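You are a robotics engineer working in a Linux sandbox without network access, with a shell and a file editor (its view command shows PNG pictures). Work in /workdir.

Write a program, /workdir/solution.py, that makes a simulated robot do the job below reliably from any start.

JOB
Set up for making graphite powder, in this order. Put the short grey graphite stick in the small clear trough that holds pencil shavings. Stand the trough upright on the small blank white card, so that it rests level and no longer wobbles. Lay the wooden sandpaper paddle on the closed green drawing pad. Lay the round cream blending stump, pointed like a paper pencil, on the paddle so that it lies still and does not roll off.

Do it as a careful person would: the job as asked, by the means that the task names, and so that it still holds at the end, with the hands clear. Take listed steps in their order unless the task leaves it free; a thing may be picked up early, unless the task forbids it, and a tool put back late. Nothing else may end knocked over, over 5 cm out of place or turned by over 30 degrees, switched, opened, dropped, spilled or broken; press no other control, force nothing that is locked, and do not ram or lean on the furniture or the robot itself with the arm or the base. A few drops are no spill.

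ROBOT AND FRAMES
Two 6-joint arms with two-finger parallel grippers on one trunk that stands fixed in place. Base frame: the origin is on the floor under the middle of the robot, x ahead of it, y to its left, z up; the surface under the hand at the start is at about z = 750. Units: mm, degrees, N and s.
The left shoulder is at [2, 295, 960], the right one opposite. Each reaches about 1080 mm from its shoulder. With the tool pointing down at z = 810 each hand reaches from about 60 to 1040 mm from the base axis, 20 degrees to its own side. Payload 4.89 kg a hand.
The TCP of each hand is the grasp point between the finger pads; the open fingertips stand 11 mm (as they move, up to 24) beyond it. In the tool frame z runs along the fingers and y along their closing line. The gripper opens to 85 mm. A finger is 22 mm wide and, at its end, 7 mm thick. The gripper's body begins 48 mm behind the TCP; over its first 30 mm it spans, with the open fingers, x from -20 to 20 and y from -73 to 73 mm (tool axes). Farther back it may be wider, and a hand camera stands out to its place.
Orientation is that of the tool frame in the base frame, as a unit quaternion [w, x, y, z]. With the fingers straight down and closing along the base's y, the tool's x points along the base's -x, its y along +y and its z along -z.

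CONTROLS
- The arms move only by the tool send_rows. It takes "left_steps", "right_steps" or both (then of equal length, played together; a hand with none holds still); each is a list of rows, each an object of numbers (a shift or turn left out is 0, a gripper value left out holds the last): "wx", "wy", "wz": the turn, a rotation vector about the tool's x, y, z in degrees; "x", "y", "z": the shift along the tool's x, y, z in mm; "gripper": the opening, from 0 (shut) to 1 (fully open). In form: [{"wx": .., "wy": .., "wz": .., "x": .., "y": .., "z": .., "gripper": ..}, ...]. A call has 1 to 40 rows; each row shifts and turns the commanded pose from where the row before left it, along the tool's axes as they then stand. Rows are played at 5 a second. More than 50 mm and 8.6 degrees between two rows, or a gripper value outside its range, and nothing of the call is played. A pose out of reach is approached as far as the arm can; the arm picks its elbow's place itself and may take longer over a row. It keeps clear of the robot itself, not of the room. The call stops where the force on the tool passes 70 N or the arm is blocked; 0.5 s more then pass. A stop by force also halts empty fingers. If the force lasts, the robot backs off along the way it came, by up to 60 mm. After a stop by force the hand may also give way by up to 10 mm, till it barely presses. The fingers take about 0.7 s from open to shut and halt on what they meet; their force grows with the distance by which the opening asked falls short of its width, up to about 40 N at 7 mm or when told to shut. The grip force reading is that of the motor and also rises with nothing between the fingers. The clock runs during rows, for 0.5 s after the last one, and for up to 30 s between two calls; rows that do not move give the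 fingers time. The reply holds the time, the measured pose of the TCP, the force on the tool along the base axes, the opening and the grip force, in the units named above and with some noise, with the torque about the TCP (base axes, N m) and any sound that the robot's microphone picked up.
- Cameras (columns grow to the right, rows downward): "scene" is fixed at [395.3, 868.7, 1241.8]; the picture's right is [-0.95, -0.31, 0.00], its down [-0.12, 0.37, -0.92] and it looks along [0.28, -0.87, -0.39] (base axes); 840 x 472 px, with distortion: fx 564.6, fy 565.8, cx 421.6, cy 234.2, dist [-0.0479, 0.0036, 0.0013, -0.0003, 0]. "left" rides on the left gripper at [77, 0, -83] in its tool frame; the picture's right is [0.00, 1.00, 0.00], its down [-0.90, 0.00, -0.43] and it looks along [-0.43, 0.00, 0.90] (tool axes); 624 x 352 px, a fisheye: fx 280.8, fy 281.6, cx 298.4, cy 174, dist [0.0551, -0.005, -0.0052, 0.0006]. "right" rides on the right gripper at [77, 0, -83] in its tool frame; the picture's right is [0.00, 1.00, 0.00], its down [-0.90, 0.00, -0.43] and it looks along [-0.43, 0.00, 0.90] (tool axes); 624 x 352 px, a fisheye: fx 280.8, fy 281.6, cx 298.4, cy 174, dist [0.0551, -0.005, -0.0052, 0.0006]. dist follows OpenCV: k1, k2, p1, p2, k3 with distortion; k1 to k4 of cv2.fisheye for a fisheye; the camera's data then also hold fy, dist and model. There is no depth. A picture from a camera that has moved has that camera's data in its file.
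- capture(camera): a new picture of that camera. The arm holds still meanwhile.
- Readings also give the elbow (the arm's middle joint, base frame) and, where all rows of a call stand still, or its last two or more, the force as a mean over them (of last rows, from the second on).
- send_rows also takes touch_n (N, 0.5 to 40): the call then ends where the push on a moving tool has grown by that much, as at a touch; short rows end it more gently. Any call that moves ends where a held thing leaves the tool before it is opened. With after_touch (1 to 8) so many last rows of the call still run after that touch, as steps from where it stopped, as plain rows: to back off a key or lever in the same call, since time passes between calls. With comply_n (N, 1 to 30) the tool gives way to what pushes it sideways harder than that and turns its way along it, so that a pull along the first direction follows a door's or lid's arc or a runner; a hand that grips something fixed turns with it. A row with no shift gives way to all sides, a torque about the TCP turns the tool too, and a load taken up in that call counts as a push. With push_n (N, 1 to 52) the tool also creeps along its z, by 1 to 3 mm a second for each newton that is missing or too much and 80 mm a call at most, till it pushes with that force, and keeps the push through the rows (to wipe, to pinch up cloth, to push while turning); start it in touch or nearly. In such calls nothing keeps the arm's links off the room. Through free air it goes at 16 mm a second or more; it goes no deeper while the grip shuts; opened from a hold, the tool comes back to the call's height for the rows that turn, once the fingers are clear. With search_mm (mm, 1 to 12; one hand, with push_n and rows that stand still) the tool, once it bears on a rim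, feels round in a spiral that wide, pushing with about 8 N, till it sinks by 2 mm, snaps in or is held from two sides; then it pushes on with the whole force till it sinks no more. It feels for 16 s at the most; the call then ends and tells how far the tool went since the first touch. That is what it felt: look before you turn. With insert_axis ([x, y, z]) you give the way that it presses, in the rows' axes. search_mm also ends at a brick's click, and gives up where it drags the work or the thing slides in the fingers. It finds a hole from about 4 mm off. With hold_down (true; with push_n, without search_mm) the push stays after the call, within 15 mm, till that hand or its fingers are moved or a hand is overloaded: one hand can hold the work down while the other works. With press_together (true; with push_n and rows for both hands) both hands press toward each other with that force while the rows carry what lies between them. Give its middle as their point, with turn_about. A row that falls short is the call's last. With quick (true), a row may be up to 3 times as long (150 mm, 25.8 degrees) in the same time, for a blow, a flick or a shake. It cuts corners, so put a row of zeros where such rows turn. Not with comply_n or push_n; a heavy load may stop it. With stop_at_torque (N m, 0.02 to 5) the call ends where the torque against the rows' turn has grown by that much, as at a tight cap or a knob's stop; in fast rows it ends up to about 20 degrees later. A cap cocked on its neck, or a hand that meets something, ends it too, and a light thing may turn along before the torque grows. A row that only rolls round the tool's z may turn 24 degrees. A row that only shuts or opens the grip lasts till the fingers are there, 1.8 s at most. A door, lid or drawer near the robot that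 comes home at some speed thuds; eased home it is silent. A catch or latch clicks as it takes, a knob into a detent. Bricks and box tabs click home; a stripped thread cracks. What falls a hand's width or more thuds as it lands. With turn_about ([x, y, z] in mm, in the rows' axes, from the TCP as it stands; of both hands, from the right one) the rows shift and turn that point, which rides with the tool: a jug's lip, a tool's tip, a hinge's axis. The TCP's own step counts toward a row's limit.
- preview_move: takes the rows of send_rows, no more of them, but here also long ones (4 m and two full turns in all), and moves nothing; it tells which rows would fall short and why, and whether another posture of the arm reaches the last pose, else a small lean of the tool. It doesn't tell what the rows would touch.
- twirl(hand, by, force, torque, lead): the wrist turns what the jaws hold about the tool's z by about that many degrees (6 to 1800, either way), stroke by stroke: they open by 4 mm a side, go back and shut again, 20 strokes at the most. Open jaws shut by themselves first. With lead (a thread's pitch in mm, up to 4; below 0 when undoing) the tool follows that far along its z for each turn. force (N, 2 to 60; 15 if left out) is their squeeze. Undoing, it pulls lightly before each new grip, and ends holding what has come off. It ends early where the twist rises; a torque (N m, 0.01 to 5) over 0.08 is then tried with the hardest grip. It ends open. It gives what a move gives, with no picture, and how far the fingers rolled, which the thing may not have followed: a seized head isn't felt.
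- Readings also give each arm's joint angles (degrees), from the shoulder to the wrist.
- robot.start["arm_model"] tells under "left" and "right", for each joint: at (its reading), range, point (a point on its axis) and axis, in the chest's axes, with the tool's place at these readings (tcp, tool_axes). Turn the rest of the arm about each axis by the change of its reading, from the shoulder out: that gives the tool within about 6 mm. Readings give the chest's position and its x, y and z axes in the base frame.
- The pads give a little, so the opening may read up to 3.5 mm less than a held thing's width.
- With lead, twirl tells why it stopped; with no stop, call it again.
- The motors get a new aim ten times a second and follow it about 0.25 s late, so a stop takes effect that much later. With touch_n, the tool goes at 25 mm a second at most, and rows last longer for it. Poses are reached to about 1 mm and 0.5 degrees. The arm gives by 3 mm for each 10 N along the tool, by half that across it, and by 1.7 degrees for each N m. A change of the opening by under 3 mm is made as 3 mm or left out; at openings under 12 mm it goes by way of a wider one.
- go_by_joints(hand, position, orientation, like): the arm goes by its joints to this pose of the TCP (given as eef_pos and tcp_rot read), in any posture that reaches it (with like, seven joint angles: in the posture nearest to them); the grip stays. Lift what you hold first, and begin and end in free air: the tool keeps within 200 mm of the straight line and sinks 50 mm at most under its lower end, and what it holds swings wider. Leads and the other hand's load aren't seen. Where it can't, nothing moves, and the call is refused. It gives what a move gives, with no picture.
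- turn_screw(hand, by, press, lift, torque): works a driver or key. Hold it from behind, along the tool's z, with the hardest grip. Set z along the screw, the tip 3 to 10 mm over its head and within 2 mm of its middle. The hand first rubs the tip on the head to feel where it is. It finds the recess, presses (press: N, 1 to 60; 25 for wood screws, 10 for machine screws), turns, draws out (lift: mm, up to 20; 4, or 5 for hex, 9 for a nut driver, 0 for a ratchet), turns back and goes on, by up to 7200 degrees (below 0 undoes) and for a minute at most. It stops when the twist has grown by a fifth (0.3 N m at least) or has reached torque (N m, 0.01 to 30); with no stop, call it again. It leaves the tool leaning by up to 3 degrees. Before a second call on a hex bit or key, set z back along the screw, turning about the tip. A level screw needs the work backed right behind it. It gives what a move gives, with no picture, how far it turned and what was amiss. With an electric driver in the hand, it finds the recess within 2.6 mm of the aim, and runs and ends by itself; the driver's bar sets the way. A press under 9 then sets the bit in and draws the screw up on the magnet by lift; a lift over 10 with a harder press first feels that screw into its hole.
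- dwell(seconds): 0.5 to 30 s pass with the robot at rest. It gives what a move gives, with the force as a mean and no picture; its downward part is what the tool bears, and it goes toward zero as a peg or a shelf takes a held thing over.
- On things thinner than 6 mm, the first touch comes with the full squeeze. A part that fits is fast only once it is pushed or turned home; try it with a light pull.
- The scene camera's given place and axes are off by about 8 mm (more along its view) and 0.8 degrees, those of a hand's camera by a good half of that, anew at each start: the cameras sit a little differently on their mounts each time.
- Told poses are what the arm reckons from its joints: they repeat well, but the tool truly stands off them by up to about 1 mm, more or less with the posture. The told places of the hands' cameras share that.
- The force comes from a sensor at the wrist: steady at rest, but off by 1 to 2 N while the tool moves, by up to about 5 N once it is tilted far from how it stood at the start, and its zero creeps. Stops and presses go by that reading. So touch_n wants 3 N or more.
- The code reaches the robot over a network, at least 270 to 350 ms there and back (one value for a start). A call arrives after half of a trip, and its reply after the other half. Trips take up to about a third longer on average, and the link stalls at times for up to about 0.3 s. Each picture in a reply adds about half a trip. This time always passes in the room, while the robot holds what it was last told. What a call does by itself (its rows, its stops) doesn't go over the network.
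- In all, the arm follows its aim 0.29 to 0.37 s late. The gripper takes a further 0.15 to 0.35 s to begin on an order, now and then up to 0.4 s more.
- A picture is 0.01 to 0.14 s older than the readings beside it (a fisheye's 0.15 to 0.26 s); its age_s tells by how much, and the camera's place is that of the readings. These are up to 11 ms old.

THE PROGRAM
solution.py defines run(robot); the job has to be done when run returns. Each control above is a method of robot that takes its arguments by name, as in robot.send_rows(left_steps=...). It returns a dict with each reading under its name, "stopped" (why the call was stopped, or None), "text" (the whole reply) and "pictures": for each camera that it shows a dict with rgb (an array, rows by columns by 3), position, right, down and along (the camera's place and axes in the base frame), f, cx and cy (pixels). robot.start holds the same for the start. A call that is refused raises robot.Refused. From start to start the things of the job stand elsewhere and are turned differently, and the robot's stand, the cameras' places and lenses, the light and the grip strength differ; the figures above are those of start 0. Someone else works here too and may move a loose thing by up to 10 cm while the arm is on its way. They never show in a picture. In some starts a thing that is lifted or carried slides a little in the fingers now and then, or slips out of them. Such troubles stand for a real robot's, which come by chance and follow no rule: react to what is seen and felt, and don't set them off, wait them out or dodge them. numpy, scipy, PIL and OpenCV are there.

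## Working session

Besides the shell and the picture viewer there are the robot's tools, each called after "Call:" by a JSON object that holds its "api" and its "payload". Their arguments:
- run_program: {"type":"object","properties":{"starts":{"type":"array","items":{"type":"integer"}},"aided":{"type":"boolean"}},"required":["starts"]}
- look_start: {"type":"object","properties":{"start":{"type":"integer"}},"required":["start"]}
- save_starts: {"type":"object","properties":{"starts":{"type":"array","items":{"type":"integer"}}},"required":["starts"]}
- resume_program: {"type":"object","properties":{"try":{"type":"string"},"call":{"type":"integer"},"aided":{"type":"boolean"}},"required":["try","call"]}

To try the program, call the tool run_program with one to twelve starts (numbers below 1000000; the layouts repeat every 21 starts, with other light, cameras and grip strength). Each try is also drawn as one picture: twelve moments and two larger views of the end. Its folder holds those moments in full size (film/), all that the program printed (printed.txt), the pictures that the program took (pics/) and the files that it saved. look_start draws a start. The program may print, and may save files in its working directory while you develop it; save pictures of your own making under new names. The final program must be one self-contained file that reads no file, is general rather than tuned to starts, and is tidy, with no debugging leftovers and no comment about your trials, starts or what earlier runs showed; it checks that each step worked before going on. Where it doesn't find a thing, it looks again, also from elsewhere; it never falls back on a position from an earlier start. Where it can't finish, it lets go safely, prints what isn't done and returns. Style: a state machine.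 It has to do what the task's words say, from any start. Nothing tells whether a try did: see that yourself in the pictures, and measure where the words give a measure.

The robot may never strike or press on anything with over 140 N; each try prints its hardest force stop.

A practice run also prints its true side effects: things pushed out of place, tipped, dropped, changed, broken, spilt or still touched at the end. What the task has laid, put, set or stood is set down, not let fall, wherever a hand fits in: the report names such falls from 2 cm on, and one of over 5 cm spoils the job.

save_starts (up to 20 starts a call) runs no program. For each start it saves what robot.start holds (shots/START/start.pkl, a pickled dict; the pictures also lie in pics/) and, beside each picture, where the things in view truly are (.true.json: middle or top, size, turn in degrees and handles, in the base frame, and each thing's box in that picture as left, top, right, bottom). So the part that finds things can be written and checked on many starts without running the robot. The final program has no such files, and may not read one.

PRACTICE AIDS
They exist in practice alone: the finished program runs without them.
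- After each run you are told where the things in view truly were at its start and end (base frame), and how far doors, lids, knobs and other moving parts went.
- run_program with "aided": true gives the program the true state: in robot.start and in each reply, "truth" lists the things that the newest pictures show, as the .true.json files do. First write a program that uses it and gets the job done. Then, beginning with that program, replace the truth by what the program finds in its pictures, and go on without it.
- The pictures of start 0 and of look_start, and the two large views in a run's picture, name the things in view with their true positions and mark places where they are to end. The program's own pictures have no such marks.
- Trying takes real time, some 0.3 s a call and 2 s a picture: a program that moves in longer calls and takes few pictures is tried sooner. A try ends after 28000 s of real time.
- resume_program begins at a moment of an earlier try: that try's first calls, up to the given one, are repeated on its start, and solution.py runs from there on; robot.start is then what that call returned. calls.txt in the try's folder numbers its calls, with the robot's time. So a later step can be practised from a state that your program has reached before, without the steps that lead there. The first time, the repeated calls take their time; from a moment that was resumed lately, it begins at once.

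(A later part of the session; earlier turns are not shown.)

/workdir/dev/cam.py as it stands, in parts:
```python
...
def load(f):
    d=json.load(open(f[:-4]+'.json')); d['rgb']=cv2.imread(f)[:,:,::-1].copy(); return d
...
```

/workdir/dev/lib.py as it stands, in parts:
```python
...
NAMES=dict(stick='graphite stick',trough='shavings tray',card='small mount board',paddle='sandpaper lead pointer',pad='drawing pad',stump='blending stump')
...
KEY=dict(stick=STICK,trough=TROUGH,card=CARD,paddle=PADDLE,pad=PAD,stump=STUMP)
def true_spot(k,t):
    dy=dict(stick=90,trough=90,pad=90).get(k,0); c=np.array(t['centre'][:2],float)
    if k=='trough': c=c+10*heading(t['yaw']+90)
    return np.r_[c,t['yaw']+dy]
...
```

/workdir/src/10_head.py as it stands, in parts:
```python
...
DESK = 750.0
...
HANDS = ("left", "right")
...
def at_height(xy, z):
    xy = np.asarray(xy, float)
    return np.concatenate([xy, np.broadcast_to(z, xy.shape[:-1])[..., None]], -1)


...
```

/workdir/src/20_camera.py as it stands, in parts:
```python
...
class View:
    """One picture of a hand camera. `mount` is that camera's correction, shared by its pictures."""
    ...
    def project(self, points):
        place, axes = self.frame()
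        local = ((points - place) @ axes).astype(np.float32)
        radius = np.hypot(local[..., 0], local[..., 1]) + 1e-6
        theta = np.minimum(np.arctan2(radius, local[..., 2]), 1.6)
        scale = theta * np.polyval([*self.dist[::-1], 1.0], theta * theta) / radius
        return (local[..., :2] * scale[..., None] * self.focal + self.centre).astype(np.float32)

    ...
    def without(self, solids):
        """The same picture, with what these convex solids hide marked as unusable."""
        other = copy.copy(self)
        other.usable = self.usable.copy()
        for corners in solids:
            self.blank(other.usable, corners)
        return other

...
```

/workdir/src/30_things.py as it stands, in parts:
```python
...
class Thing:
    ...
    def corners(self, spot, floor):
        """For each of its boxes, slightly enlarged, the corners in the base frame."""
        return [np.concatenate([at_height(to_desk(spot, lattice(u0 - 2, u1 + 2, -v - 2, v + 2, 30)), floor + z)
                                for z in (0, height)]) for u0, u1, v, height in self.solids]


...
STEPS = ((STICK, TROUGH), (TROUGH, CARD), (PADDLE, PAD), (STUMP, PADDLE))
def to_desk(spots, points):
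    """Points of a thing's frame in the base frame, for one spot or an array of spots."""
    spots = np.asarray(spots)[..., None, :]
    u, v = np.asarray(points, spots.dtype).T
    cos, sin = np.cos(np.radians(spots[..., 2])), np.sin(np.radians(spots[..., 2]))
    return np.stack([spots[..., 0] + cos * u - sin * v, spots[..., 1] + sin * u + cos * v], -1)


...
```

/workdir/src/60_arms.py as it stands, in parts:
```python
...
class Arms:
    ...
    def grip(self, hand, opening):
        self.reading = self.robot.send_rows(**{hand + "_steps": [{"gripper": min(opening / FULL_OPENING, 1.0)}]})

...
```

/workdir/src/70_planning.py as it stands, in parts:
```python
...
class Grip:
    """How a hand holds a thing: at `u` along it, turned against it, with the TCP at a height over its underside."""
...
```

Call:
{"api": "run_program", "payload": {"starts": [0,1,4,6], "aided": true}}

```text
start 0: the program ran to its end; ended at 251 s after 141 calls; force stops 0; side effects: none; picture: runs/007_start0/film.png
truly, at the start (base frame, mm): graphite stick middle [629.0, -515.0, 753.0], turned 119.0 degrees; shavings tray middle [493.0, -411.0, 769.0], turned -23.0 degrees; small mount board middle [546.0, -117.0, 751.0], turned -19.0 degrees; sandpaper lead pointer middle [988.0, -219.0, 754.0], turned 52.0 degrees; drawing pad middle [597.0, 159.0, 755.0], turned -75.0 degrees; blending stump middle [920.0, 376.0, 755.0], turned 57.0 degrees; block eraser middle [800.0, -75.0, 756.0], turned 10.0 degrees; drawing pencil middle [848.0, 54.0, 753.0], turned -1.0 degrees; drawing pencil middle [853.0, 46.0, 753.0], turned -1.0 degrees; drawing pencil middle [855.0, 39.0, 753.0], turned -1.0 degrees; drawing pencil middle [857.0, 170.0, 754.0], turned 71.0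 degrees; battery eraser middle [834.0, -144.0, 759.0], turned -6.0 degrees; sharpener crank middle [675.0, -626.0, 830.0], turned to 90.0 degrees (shut 0.0, open 360.0)
truly, at the end (base frame, mm): graphite stick middle [621.0, -165.0, 759.0], turned -126.0 degrees; shavings tray middle [625.0, -170.0, 770.0], turned 56.0 degrees; small mount board middle [546.0, -117.0, 751.0], turned -19.0 degrees; sandpaper lead pointer middle [988.0, -219.0, 754.0], turned 52.0 degrees; drawing pad middle [597.0, 159.0, 755.0], turned -75.0 degrees; blending stump middle [920.0, 376.0, 755.0], turned 57.0 degrees; block eraser middle [800.0, -75.0, 756.0], turned 10.0 degrees; battery eraser middle [834.0, -144.0, 759.0], turned -6.0 degrees; drawing pencil middle [855.0, 39.0, 753.0], turned -1.0 degrees; drawing pencil middle [853.0, 46.0, 753.0], turned -1.0 degrees; drawing pencil middle [848.0, 54.0, 753.0], turned -1.0 degrees; kneaded eraser middle [915.0, -70.0, 756.0]; shading study middle [880.0, -395.0, 751.0], turned -2.0 degrees; blue artificial flower bunch middle [947.0, 58.0, 784.0], turned -90.0 degrees; yellow artificial flower bunch middle [944.0, 70.0, 782.0], turned -90.0 degrees; white artificial flower bunch middle [958.0, 51.0, 782.0], turned -90.0 degrees
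truly, parts that move: sharpener crank turns from 0 (shut) to 360 (open) degrees: 90 at the start, 90 to 90 on the way, 90 at the end; lamp switch turns from -9 (shut) to 9 (open) degrees: 9 at the start, 9 to 9 on the way, 9 at the end; left desk drawer slides from 0 (shut) to 330 (open) mm: 0 at the start, 0 to 0 on the way, 0 at the end; right desk drawer slides from 0 (shut) to 330 (open) mm: 0 at the start, 0 to 0 on the way, 0 at the end; eraser button slides from 0 (shut) to 2 (open) mm: -0 at the start, -0 to -0 on the way, -0 at the end; eraser nib turns from 0 (shut) to 360 (open) degrees: -0 at the start, -0 to -0 on the way, -0 at the end; spray button slides from 0 (shut) to 6 (open) mm: -0 at the start, -0 to -0 on the way, -0 at the end
Stopped: too many attempts to carry.
Not done: the shavings trough is not seen on the white card.
Not done: the sandpaper paddle is not seen on the drawing pad.
Not done: the blending stump is not seen on the sandpaper paddle.
states 44 {'carry': 15, 'aim': 15, 'search_near': 1} pics 63

start 1: the program ran to its end; ended at 178 s after 105 calls; force stops 0; side effects: none; picture: runs/007_start1/film.png
truly, at the start (base frame, mm): graphite stick middle [651.0, -456.0, 753.0], turned -109.0 degrees; shavings tray middle [531.0, -334.0, 769.0], turned 60.0 degrees; small mount board middle [592.0, -129.0, 751.0], turned 28.0 degrees; sandpaper lead pointer middle [970.0, -260.0, 754.0], turned -85.0 degrees; drawing pad middle [530.0, 376.0, 755.0], turned 148.0 degrees; blending stump middle [866.0, 532.0, 755.0], turned -161.0 degrees; shading study middle [830.0, -445.0, 751.0], turned -2.0 degrees; eraser button middle [804.0, -197.0, 769.0], slid to -0.0 (shut 0.0, open 2.0); battery eraser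 middle [783.0, -194.0, 759.0], turned -6.0 degrees; sharpener crank middle [625.0, -677.0, 830.0], turned to 90.0 degrees (shut 0.0, open 360.0); block eraser middle [750.0, -125.0, 756.0], turned 10.0 degrees; spray button middle [1050.0, -450.0, 887.0], slid to -0.0 (shut 0.0, open 6.0); kneaded eraser middle [865.0, -120.0, 756.0]; drawing pencil middle [1050.0, -320.0, 836.0], turned -90.0 degrees; drawing pencil middle [1050.0, -292.0, 845.0], turned -90.0 degrees; fixative spray middle [1050.0, -450.0, 813.0], turned -90.0 degrees
truly, at the end (base frame, mm): graphite stick middle [506.0, -319.0, 776.0], turned -120.0 degrees; shavings tray middle [531.0, -333.0, 769.0], turned 60.0 degrees; small mount board middle [592.0, -129.0, 751.0], turned 28.0 degrees; sandpaper lead pointer middle [970.0, -260.0, 754.0], turned -85.0 degrees; drawing pad middle [530.0, 376.0, 755.0], turned 148.0 degrees; blending stump middle [866.0, 532.0, 755.0], turned -161.0 degrees; battery eraser middle [783.0, -194.0, 759.0], turned -6.0 degrees; block eraser middle [750.0, -125.0, 756.0], turned 10.0 degrees; eraser button middle [804.0, -197.0, 769.0], slid to -0.0 (shut 0.0, open 2.0); shading study middle [830.0, -445.0, 751.0], turned -2.0 degrees; kneaded eraser middle [865.0, -120.0, 756.0]; drawing pencil middle [805.0, -12.0, 753.0], turned -1.0 degrees; drawing pencil middle [803.0, -4.0, 753.0], turned -1.0 degrees; drawing pencil middle [798.0, 4.0, 753.0], turned -1.0 degrees; sponge middle [650.0, 850.0, 766.0]
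truly, parts that move: eraser button slides from 0 (shut) to 2 (open) mm: -0 at the start, -0 to -0 on the way, -0 at the end; sharpener crank turns from 0 (shut) to 360 (open) degrees: 90 at the start, 90 to 90 on the way, 90 at the end; spray button slides from 0 (shut) to 6 (open) mm: -0 at the start, -0 to -0 on the way, -0 at the end; lamp arm turns from 0 (shut) to -70 (open) degrees: -0 at the start, -0 to -0 on the way, -0 at the end; lamp switch turns from -9 (shut) to 9 (open) degrees: 9 at the start, 9 to 9 on the way, 9 at the end; lamp head turns from 0 (shut) to 45 (open) degrees: -0 at the start, -0 to -0 on the way, -0 at the end; eraser nib turns from 0 (shut) to 360 (open) degrees: -0 at the start, -0 to -0 on the way, -0 at the end
Stopped: too many attempts to carry.
Not done: the graphite stick is not seen in the shavings trough.
Not done: the shavings trough is not seen on the white card.
Not done: the sandpaper paddle is not seen on the drawing pad.
Not done: the blending stump is not seen on the sandpaper paddle.
states 48 {'carry': 14, 'aim': 14, 'set_down': 14} pics 31

start 4: the program ran to its end; ended at 292 s after 146 calls; force stops 0; side effects: none; picture: runs/007_start4/film.png
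truly, at the start (base frame, mm): graphite stick middle [351.0, -207.0, 753.0], turned -111.0 degrees; shavings tray middle [276.0, -37.0, 769.0], turned 86.0 degrees; small mount board middle [440.0, -69.0, 751.0], turned 49.0 degrees; sandpaper lead pointer middle [800.0, -149.0, 754.0], turned 79.0 degrees; drawing pad middle [409.0, 136.0, 755.0], turned -80.0 degrees; blending stump middle [906.0, 256.0, 755.0], turned 97.0 degrees; drawing pencil middle [657.0, 170.0, 754.0], turned 71.0 degrees; sketch sheet middle [675.0, 208.0, 750.0], its own corners [[526.0, 312.0, 750.0], [527.0, 102.0, 750.0], [824.0, 103.0, 750.0], [823.0, 313.0, 750.0]], 100% lying open; shading study middle [680.0, -395.0, 751.0], turned -2.0 degrees; drawing pencil middle [648.0, 54.0, 753.0], turned -1.0 degrees; drawing pencil middle [653.0, 46.0, 753.0], turned -1.0 degrees; spray button middle [900.0, -400.0, 887.0], slid to -0.0 (shut 0.0, open 6.0); drawing pencil middle [655.0, 38.0, 753.0], turned -1.0 degrees; yellow artificial flower bunch middle [744.0, 70.0, 782.0], turned -90.0 degrees; blue artificial flower bunch middle [747.0, 58.0, 784.0], turned -90.0 degrees; red artificial flower bunch middle [761.0, 76.0, 783.0], turned -90.0 degrees
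truly, at the end (base frame, mm): graphite stick middle [377.0, -109.0, 760.0], turned -59.0 degrees; shavings tray middle [383.0, -108.0, 771.0], turned 124.0 degrees; small mount board middle [440.0, -69.0, 751.0], turned 49.0 degrees; sandpaper lead pointer middle [800.0, -149.0, 754.0], turned 79.0 degrees; drawing pad middle [409.0, 136.0, 755.0], turned -80.0 degrees; blending stump middle [906.0, 256.0, 755.0], turned 97.0 degrees; sharpener crank middle [475.0, -627.0, 830.0], turned to 90.0 degrees (shut 0.0, open 360.0); block eraser middle [600.0, -75.0, 756.0], turned 10.0 degrees; battery eraser middle [634.0, -144.0, 759.0], turned -6.0 degrees; eraser button middle [654.0, -147.0, 769.0], slid to -0.0 (shut 0.0, open 2.0); drawing pencil middle [655.0, 38.0, 753.0], turned -1.0 degrees; drawing pencil middle [648.0, 54.0, 753.0], turned -1.0 degrees; drawing pencil middle [653.0, 46.0, 753.0], turned -1.0 degrees; eraser nib middle [695.0, -151.0, 759.0], turned to -0.0 degrees (shut 0.0, open 360.0); kneaded eraser middle [715.0, -70.0, 756.0]; drawing pencil middle [657.0, 170.0, 754.0], turned 71.0 degrees
truly, parts that move: spray button slides from 0 (shut) to 6 (open) mm: -0 at the start, -0 to -0 on the way, -0 at the end; lamp switch turns from -9 (shut) to 9 (open) degrees: 9 at the start, 9 to 9 on the way, 9 at the end; lamp head turns from 0 (shut) to 45 (open) degrees: -0 at the start, -0 to -0 on the way, -0 at the end; eraser button slides from 0 (shut) to 2 (open) mm: -0 at the start, -0 to -0 on the way, -0 at the end; sharpener crank turns from 0 (shut) to 360 (open) degrees: 90 at the start, 90 to 90 on the way, 90 at the end; eraser nib turns from 0 (shut) to 360 (open) degrees: -0 at the start, -0 to -0 on the way, -0 at the end
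Stopped: too many attempts to carry.
Not done: the shavings trough is not seen on the white card.
Not done: the sandpaper paddle is not seen on the drawing pad.
Not done: the blending stump is not seen on the sandpaper paddle.
states 47 {'carry': 15, 'aim': 15, 'search_near': 1} pics 64

start 6: the program ran to its end; ended at 196 s after 105 calls; force stops 0; side effects: none; picture: runs/007_start6/film.png
truly, at the start (base frame, mm): graphite stick middle [496.0, -302.0, 753.0], turned -90.0 degrees; shavings tray middle [427.0, -122.0, 769.0], turned 91.0 degrees; small mount board middle [592.0, 60.0, 751.0], turned -59.0 degrees; sandpaper lead pointer middle [685.0, -232.0, 754.0], turned 84.0 degrees; drawing pad middle [465.0, 317.0, 755.0], turned 161.0 degrees; blending stump middle [696.0, 378.0, 755.0], turned -15.0 degrees; drawing pencil middle [807.0, 170.0, 754.0], turned 71.0 degrees; sketch sheet middle [825.0, 208.0, 750.0], its own corners [[676.0, 312.0, 750.0], [677.0, 102.0, 750.0], [974.0, 103.0, 750.0], [973.0, 313.0, 750.0]], 100% lying open; drawing pencil middle [798.0, 54.0, 753.0], turned -1.0 degrees; drawing pencil middle [803.0, 46.0, 753.0], turned -1.0 degrees; drawing pencil middle [805.0, 38.0, 753.0], turned -1.0 degrees; battery eraser middle [784.0, -144.0, 759.0], turned -6.0 degrees; yellow artificial flower bunch middle [894.0, 70.0, 782.0], turned -90.0 degrees; eraser button middle [804.0, -147.0, 769.0], slid to -0.0 (shut 0.0, open 2.0); blue artificial flower bunch middle [897.0, 58.0, 784.0], turned -90.0 degrees; sharpener crank middle [625.0, -627.0, 830.0], turned to 90.0 degrees (shut 0.0, open 360.0)
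truly, at the end (base frame, mm): graphite stick middle [397.0, -122.0, 776.0], turned -87.0 degrees; shavings tray middle [427.0, -122.0, 769.0], turned 91.0 degrees; small mount board middle [592.0, 60.0, 751.0], turned -59.0 degrees; sandpaper lead pointer middle [685.0, -232.0, 754.0], turned 84.0 degrees; drawing pad middle [465.0, 317.0, 755.0], turned 161.0 degrees; blending stump middle [696.0, 378.0, 755.0], turned -15.0 degrees; right desk drawer middle [600.0, -170.0, 654.0], slid to 0.0 (shut 0.0, open 330.0); sharpener crank middle [625.0, -627.0, 830.0], turned to 90.0 degrees (shut 0.0, open 360.0); block eraser middle [750.0, -75.0, 756.0], turned 10.0 degrees; battery eraser middle [784.0, -144.0, 759.0], turned -6.0 degrees; eraser button middle [804.0, -147.0, 769.0], slid to -0.0 (shut 0.0, open 2.0); drawing pencil middle [798.0, 54.0, 753.0], turned -1.0 degrees; drawing pencil middle [805.0, 38.0, 753.0], turned -1.0 degrees; drawing pencil middle [803.0, 46.0, 753.0], turned -1.0 degrees
truly, parts that move: eraser button slides from 0 (shut) to 2 (open) mm: -0 at the start, -0 to -0 on the way, -0 at the end; sharpener crank turns from 0 (shut) to 360 (open) degrees: 90 at the start, 90 to 90 on the way, 90 at the end; lamp switch turns from -9 (shut) to 9 (open) degrees: 9 at the start, 9 to 9 on the way, 9 at the end; right desk drawer slides from 0 (shut) to 330 (open) mm: 0 at the start, 0 to 0 on the way, 0 at the end; left desk drawer slides from 0 (shut) to 330 (open) mm: 0 at the start, 0 to 0 on the way, 0 at the end; lamp head turns from 0 (shut) to 45 (open) degrees: -0 at the start, -0 to -0 on the way, -0 at the end; spray button slides from 0 (shut) to 6 (open) mm: -0 at the start, -0 to -0 on the way, -0 at the end; eraser nib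 turns from 0 (shut) to 360 (open) degrees: -0 at the start, -0 to -0 on the way, -0 at the end
Stopped: too many attempts to carry.
Not done: the graphite stick is not seen in the shavings trough.
Not done: the shavings trough is not seen on the white card.
Not done: the sandpaper paddle is not seen on the drawing pad.
Not done: the blending stump is not seen on the sandpaper paddle.
states 48 {'carry': 14, 'aim': 14, 'set_down': 14} pics 31
```

```bash
cd /workdir; head -42 runs/007_start6/out.txt | cut -c1-220; echo ......; sed -n 8,95p runs/007_start0/out.txt | cut -c1-200
```

```text
survey None t 0.0 pic 2
    see white card 16 0.90/1.00 [592.3  60.2 120.5] err [ 0.   0.4 -0.5]
    see drawing pad 16 0.84/1.00 [466.  317.5 251.3] err [-0.8  0.8  0.3]
    see shavings trough 16 0.80/1.00 [ 417.4 -122.   181.1] err [-0.4 -0.2  0.1]
    see sandpaper paddle 16 0.87/1.00 [ 684.7 -231.9   84.2] err [0.1 0.3 0.2]
    see blending stump 16 0.85/1.00 [696.8 378.1 164.9] err [ 0.7  0.3 -0.1]
    see graphite stick 16 0.87/1.00 [ 495.8 -301.6    0. ] err [-0.2  0.4  0. ]
choose_step None t 34.9 pic 16
plan graphite stick t 34.9 pic 16
    plan left u 0 open 27 cost 0.0 14.6 [ 495.8 -301.6  775.8    0.     0.     0. ] [ 417.4 -122.   779.8    1.1    0.     0. ] 
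approach graphite stick t 34.9 pic 16
    move right ok [ 360. -600. 1000.  -20.    0.    0.] top 1020.0 err [ 0.5  0.2 -0.4  0.1 -0.1 -0.1]  
    grip left 27.0 -> 27.2 0.1
    move left ok [ 495.8 -301.6  845.8    0.     0.     0. ] top 1020.0 err [-0.1  0.1 -0.2  0.   0.3 -0.1]  
    see graphite stick 1 0.88/1.00 [ 496.6 -301.6   -0.9] err [ 0.6  0.4 -0.9]
grasp graphite stick t 68.0 pic 17
    grip left 3.0 -> 6.8 26.7
lift graphite stick t 77.7 pic 17
carry graphite stick t 79.5 pic 17
    move left ok [ 417.4 -122.   825.8    1.1    0.     0. ] top 825.8 err [ 0.2 -0.2  0.2 -0.2 -0.   0. ]  
aim graphite stick t 83.6 pic 17
    slide 0.0 true [-0.4  0. ] tilt 0
    see shavings trough 1 0.66/0.62 [ 407.9 -121.9  181.1] err [ 9.1 -0.4  0.1]
set_down graphite stick t 83.6 pic 18
    move left SHORT [ 407.9 -121.9  786.8    1.1    0.     0. ] top 786.8 err [ 0.4  0.2 26.5 -0.2 -0.1  0. ] stopped in row 5 (left hand): the force on the tool changed by as much as was asked; the commanded pose now li
carry graphite stick t 89.5 pic 18
    move left ok [ 407.9 -121.9  825.8    1.1    0.     0. ] top 825.8 err [-0.3 -0.3  0.3  0.1  0.3  0.1]  
aim graphite stick t 91.0 pic 18
    slide 0.0 true [-0.9 -0.1] tilt 4
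    see shavings trough 1 0.63/0.55 [ 405.3 -120.1  177.1] err [11.7 -2.2 -3.9]
set_down graphite stick t 91.0 pic 19
    move left SHORT [ 405.3 -120.1  786.8   -2.9    0.     0. ] top 786.8 err [-0.7 -0.1 24.8  0.1  0.2  0.1] stopped in row 6 (left hand): the force on the tool changed by as much as was asked; the commanded pose now li
carry graphite stick t 96.9 pic 19
    move left ok [ 405.3 -120.1  825.8   -2.9    0.     0. ] top 825.8 err [ 0.5  0.1  0.1  0.1 -0.2 -0.1]  
aim graphite stick t 98.3 pic 19
    slide 3.2 true [-0.3  0.1] tilt 7
    see shavings trough 1 0.63/0.58 [ 402.6 -119.8  173. ] err [14.3 -2.6 -8. ]
set_down graphite stick t 98.3 pic 20
    move left SHORT [ 399.5 -119.4  786.8   -7.     0.     0. ] top 786.8 err [ 0.7 -0.6 24.3  0.2 -0.2 -0.1] stopped in row 6 (left hand): the force on the tool changed by as much as was asked; the commanded pose now li
carry graphite stick t 104.1 pic 20
    move left ok [ 399.5 -119.4  825.8   -7.     0.     0. ] top 825.8 err [-0.5  0.4  0.2 -0.3  0.3  0.1]  
aim graphite stick t 105.6 pic 20
......
choose_step None t 32.8 pic 16
plan graphite stick t 32.8 pic 16
    plan right u -8 open 27 cost 10.8 26.0 [ 616.8 -521.9  777.8 -151.2  -16.     0. ] [ 491.9 -414.8  781.8 -113.7  -16.     0. ] 
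approach graphite stick t 32.8 pic 16
    move left ok [ 360.  600. 1000.   20.    0.   -0.] top 1020.0 err [ 0.4 -0.7  0.3  0.1  0.1 -0.1]  
    grip right 27.0 -> 27.2 0.1
    move right ok [ 616.8 -521.9  847.8 -151.2  -16.     0. ] top 1020.0 err [ 0.1 -0.3 -0.1 -0.   0.1  0. ]  
    see graphite stick 1 0.75/1.00 [ 628.8 -515.8   28.8] err [ 0.5  0.6 -0.2]
grasp graphite stick t 59.7 pic 17
    grip right 3.0 -> 6.8 36.7
lift graphite stick t 69.2 pic 17
carry graphite stick t 70.9 pic 17
    move right ok [ 491.9 -414.8  827.8 -113.7  -16.     0. ] top 827.8 err [-0.   0.  -0.   0.1 -0.2  0.3]  
aim graphite stick t 73.8 pic 17
    slide 0.0 true [ 0.3 -0.4] tilt 1
    see shavings trough 1 0.65/0.50 [ 497.1 -400.5   66.3] err [ 1.3  0.3 -0.7]
set_down graphite stick t 73.8 pic 18
    move right SHORT [ 491.5 -413.2  776.8 -113.7  -16.     0. ] top 776.8 err [-0.3 -0.8  4.5  0.1 -0.2  0.3] stopped in row 10 (right hand): the force on the tool changed by as much as was asked; th
    grip right 15.0 -> 14.8 0.1
verify graphite stick t 88.0 pic 18
    see shavings trough 1 0.69/0.61 [ 496.4 -402.1   66.3] err [-0.5  0.4 -0.7]
    see graphite stick 1 NONE  
search_near graphite stick t 90.3 pic 19
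    move right ok [ 506.2 -402.5  860.     2.3    0.     0. ] top 860.0 err [ 0.1  0.4  0.  -0.1 -0.3 -0.1]  
    grip right 85.0 -> 84.8 0.0
    see graphite stick 1 0.66/1.00 [ 497.  -401.1 -294.5] err [ 1.   0.4 -0.5]
choose_step graphite stick t 98.5 pic 20
plan shavings trough t 98.5 pic 20
    plan right u 0 open 78 cost 0.0 4.4 [ 496.4 -402.1  784.5 -113.7    0.    -0. ] [ 542.5 -114.4  786.5  -34.3    0.     0. ] 
approach shavings trough t 98.5 pic 20
    grip right 78.0 -> 78.0 0.1
    move right ok [ 496.4 -402.1  854.5 -113.7    0.     0. ] top 860.0 err [-0.8  0.6  0.1 -0.1  0.1 -0.2]  
    see shavings trough 1 0.74/0.88 [ 497.2 -401.4   67.5] err [ 0.5 -0.2  0.5]
grasp shavings trough t 106.2 pic 21
    grip right 54.0 -> 58.0 18.8
lift shavings trough t 115.8 pic 21
carry shavings trough t 118.3 pic 21
    move right ok [ 542.5 -114.4  804.5  -34.3    0.     0. ] top 804.5 err [-0.1  0.7  0.  -0.3 -0.5 -0. ]  
aim shavings trough t 122.4 pic 21
    slide 12.8 true [-0.2 -0.1] tilt 4
    see white card 1 NONE  
    move right ok [484.7 -75.  804.5 -34.3   0.    0. ] top 804.5 err [ 0.3 -0.2  0.2 -0.3 -0.5 -0. ]  
    slide 0.0 true [-13.9  -0.2] tilt 4
    see white card 2 NONE  
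    move right ok [ 600.3 -153.9  804.5  -34.3    0.     0. ] top 804.5 err [-0.2 -0.1 -0.7 -0.1  0.1 -0.1]  
    slide 0.0 true [-13.4   0.2] tilt 3
    see white card 3 0.74/0.64 [ 546.7 -116.9  161. ] err [ 0.7  0.3 -0. ]
carry shavings trough t 128.3 pic 24
    move right ok [ 553.2 -121.3  804.5  -34.     0.     0. ] top 804.5 err [-0.1 -0.2 -0.4 -0.1 -0.6 -0.1]  
aim shavings trough t 131.1 pic 24
    slide 0.0 true [-13.3  -0.2] tilt 4
    see white card 1 NONE  
    move right ok [495.2 -82.2 804.5 -34.    0.    0. ] top 804.5 err [-0.3  0.2  0.  -0.1 -0.3 -0.1]  
    slide 0.0 true [-13.4  -0.1] tilt 4
    see white card 2 NONE  
    move right ok [ 611.2 -160.5  804.5  -34.     0.     0. ] top 804.5 err [-0.   0.3 -0.5  0.  -0.4 -0.2]  
    slide 0.0 true [-13.2  -0.3] tilt 4
    see white card 3 0.75/0.67 [ 546.9 -117.3  160.7] err [ 1.  -0.  -0.3]
carry shavings trough t 137.0 pic 27
    move right ok [ 553.4 -121.7  804.5  -34.3    0.     0. ] top 804.5 err [ 0.5  0.  -0.4  0.3 -0.4 -0.1]  
aim shavings trough t 139.8 pic 27
    slide 0.0 true [-14.3  -0.2] tilt 4
    see white card 1 NONE  
    move right ok [495.5 -82.3 804.5 -34.3   0.    0. ] top 804.5 err [-0.   0.3 -0.2  0.2 -0.4 -0.1]  
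    slide 0.0 true [-13.8  -0.6] tilt 4
    see white card 2 NONE  
    move right ok [ 611.2 -161.2  804.5  -34.3    0.     0. ] top 804.5 err [-0.2  0.3 -0.4 -0.3  0.1 -0.1]  
    slide 0.0 true [-13.4  -0.1] tilt 3
    see white card 3 0.75/0.67 [ 547. -117.  161.] err [ 1.   0.3 -0. ]
carry shavings trough t 145.8 pic 30
    move right ok [ 553.5 -121.4  804.5  -34.     0.     0. ] top 804.5 err [-0.1  0.2  0.   0.  -0.6 -0.1]  
aim shavings trough t 148.6 pic 30
    slide 0.0 true [-13.   -0.1] tilt 4
    see white card 1 NONE  
    move right ok [495.5 -82.3 804.5 -34.    0.    0. ] top 804.5 err [-0.1 -0.  -0.1 -0.1 -0.4 -0.2]  
    slide 0.0 true [-13.9  -0.6] tilt 4
    see white card 2 NONE  
    move right ok [ 611.5 -160.6  804.5  -34.     0.     0. ] top 804.5 err [ 0.1  0.1 -0.5  0.  -0.4 -0.2]  
    slide 0.0 true [-13.7  -0.8] tilt 4
    see white card 3 0.75/0.67 [ 546.9 -117.3  160.7] err [ 1.  -0.  -0.3]
carry shavings trough t 154.5 pic 33
    move right ok [ 553.4 -121.7  804.5  -34.3    0.     0. ] top 804.5 err [ 0.1  0.5  0.4  0.3 -0.4 -0.1]  
aim shavings trough t 157.4 pic 33
    slide 0.0 true [-13.7  -1. ] tilt 4
    see white card 1 NONE  
    move right ok [495.5 -82.3 804.5 -34.3   0.    0. ] top 804.5 err [ 0.2  0.2 -0.2  0.2 -0.4 -0.1]  
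    slide 0.0 true [-13.8  -0.6] tilt 4
    see white card 2 NONE  
```

```bash
cd /workdir; cat >> dev/lib.py <<'E'
BYNAME={t.name:t for t in THINGS}; TRUE={KEY[k]:n for k,n in NAMES.items()}; KOF={v:k for k,v in KEY.items()}
def load_run(d):
    log=pickle.load(open(d+'/log.pkl','rb')); mounts={h:np.zeros(6) for h in HANDS}; views=[]; T={}
    for l in log:
        if l['mount'].any(): mounts[l['hand']][:]=l['mount']
    for l in log:
        v=View(l['hand'],l['pic'],l['pose'],l['opening'],mounts[l['hand']]); v.tag=l['tag']; v.pose=l['pose']; v.log=l
        for t in l['truth'] or []: T[t['name']]=t
        v.T=dict(T); v.thing=BYNAME.get(l['thing']); v.grip=l['grip'] and Grip(**l['grip']); views.append(v)
    return views,mounts
def tspot(v,th): return true_spot(KOF[th],v.T[TRUE[th]])
def tfloor(v,th): return v.T[TRUE[th]]['foot_top_z'][0]
def shown(v,things=()):
    im=v.rgb[...,::-1].copy(); c,_=cv2.findContours(v.usable,cv2.RETR_LIST,cv2.CHAIN_APPROX_NONE); im=im.astype(np.uint8); cv2.drawContours(im,c,-1,(0,0,255),1)
    for th,spot,floor in things:
        for m in th.marks:
            for p in v.project(at_height(to_desk(spot,m.points),floor+m.height)):
                if m.cue=='edge' and not m.absent: cv2.circle(im,tuple(int(x) for x in p.round()),1,(0,255,0),-1)
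    return im
def sheet(ims,cols,f='view/a.png'):
    ims=list(ims)
    while len(ims)%cols: ims.append(ims[0]*0)
    cv2.imwrite(f,np.vstack([np.hstack(ims[i:i+cols]) for i in range(0,len(ims),cols)]))
E
cat > dev/t_aim.py <<'E'
import sys; sys.path.insert(0,'dev')
from lib import *
ims=[]
for d,idx in (('runs/007_start6',[17]),('runs/007_start1',[17]),('runs/007_start0',[17,18,19,21,22,23]),('runs/007_start4',[17,18,21,22])):
    views,_=load_run(d)
    for i in idx:
        v=views[i]; ta=dict(STEPS)[v.thing]
        if v.tag=='aim':
            w=v.without(v.thing.corners(*v.grip.spot(v.pose))); ims.append(shown(w,[(ta,tspot(v,ta),DESK)]))
        else: ims.append(shown(v))
sheet(ims,3)
E
python dev/t_aim.py
```

```text
(no output)
```

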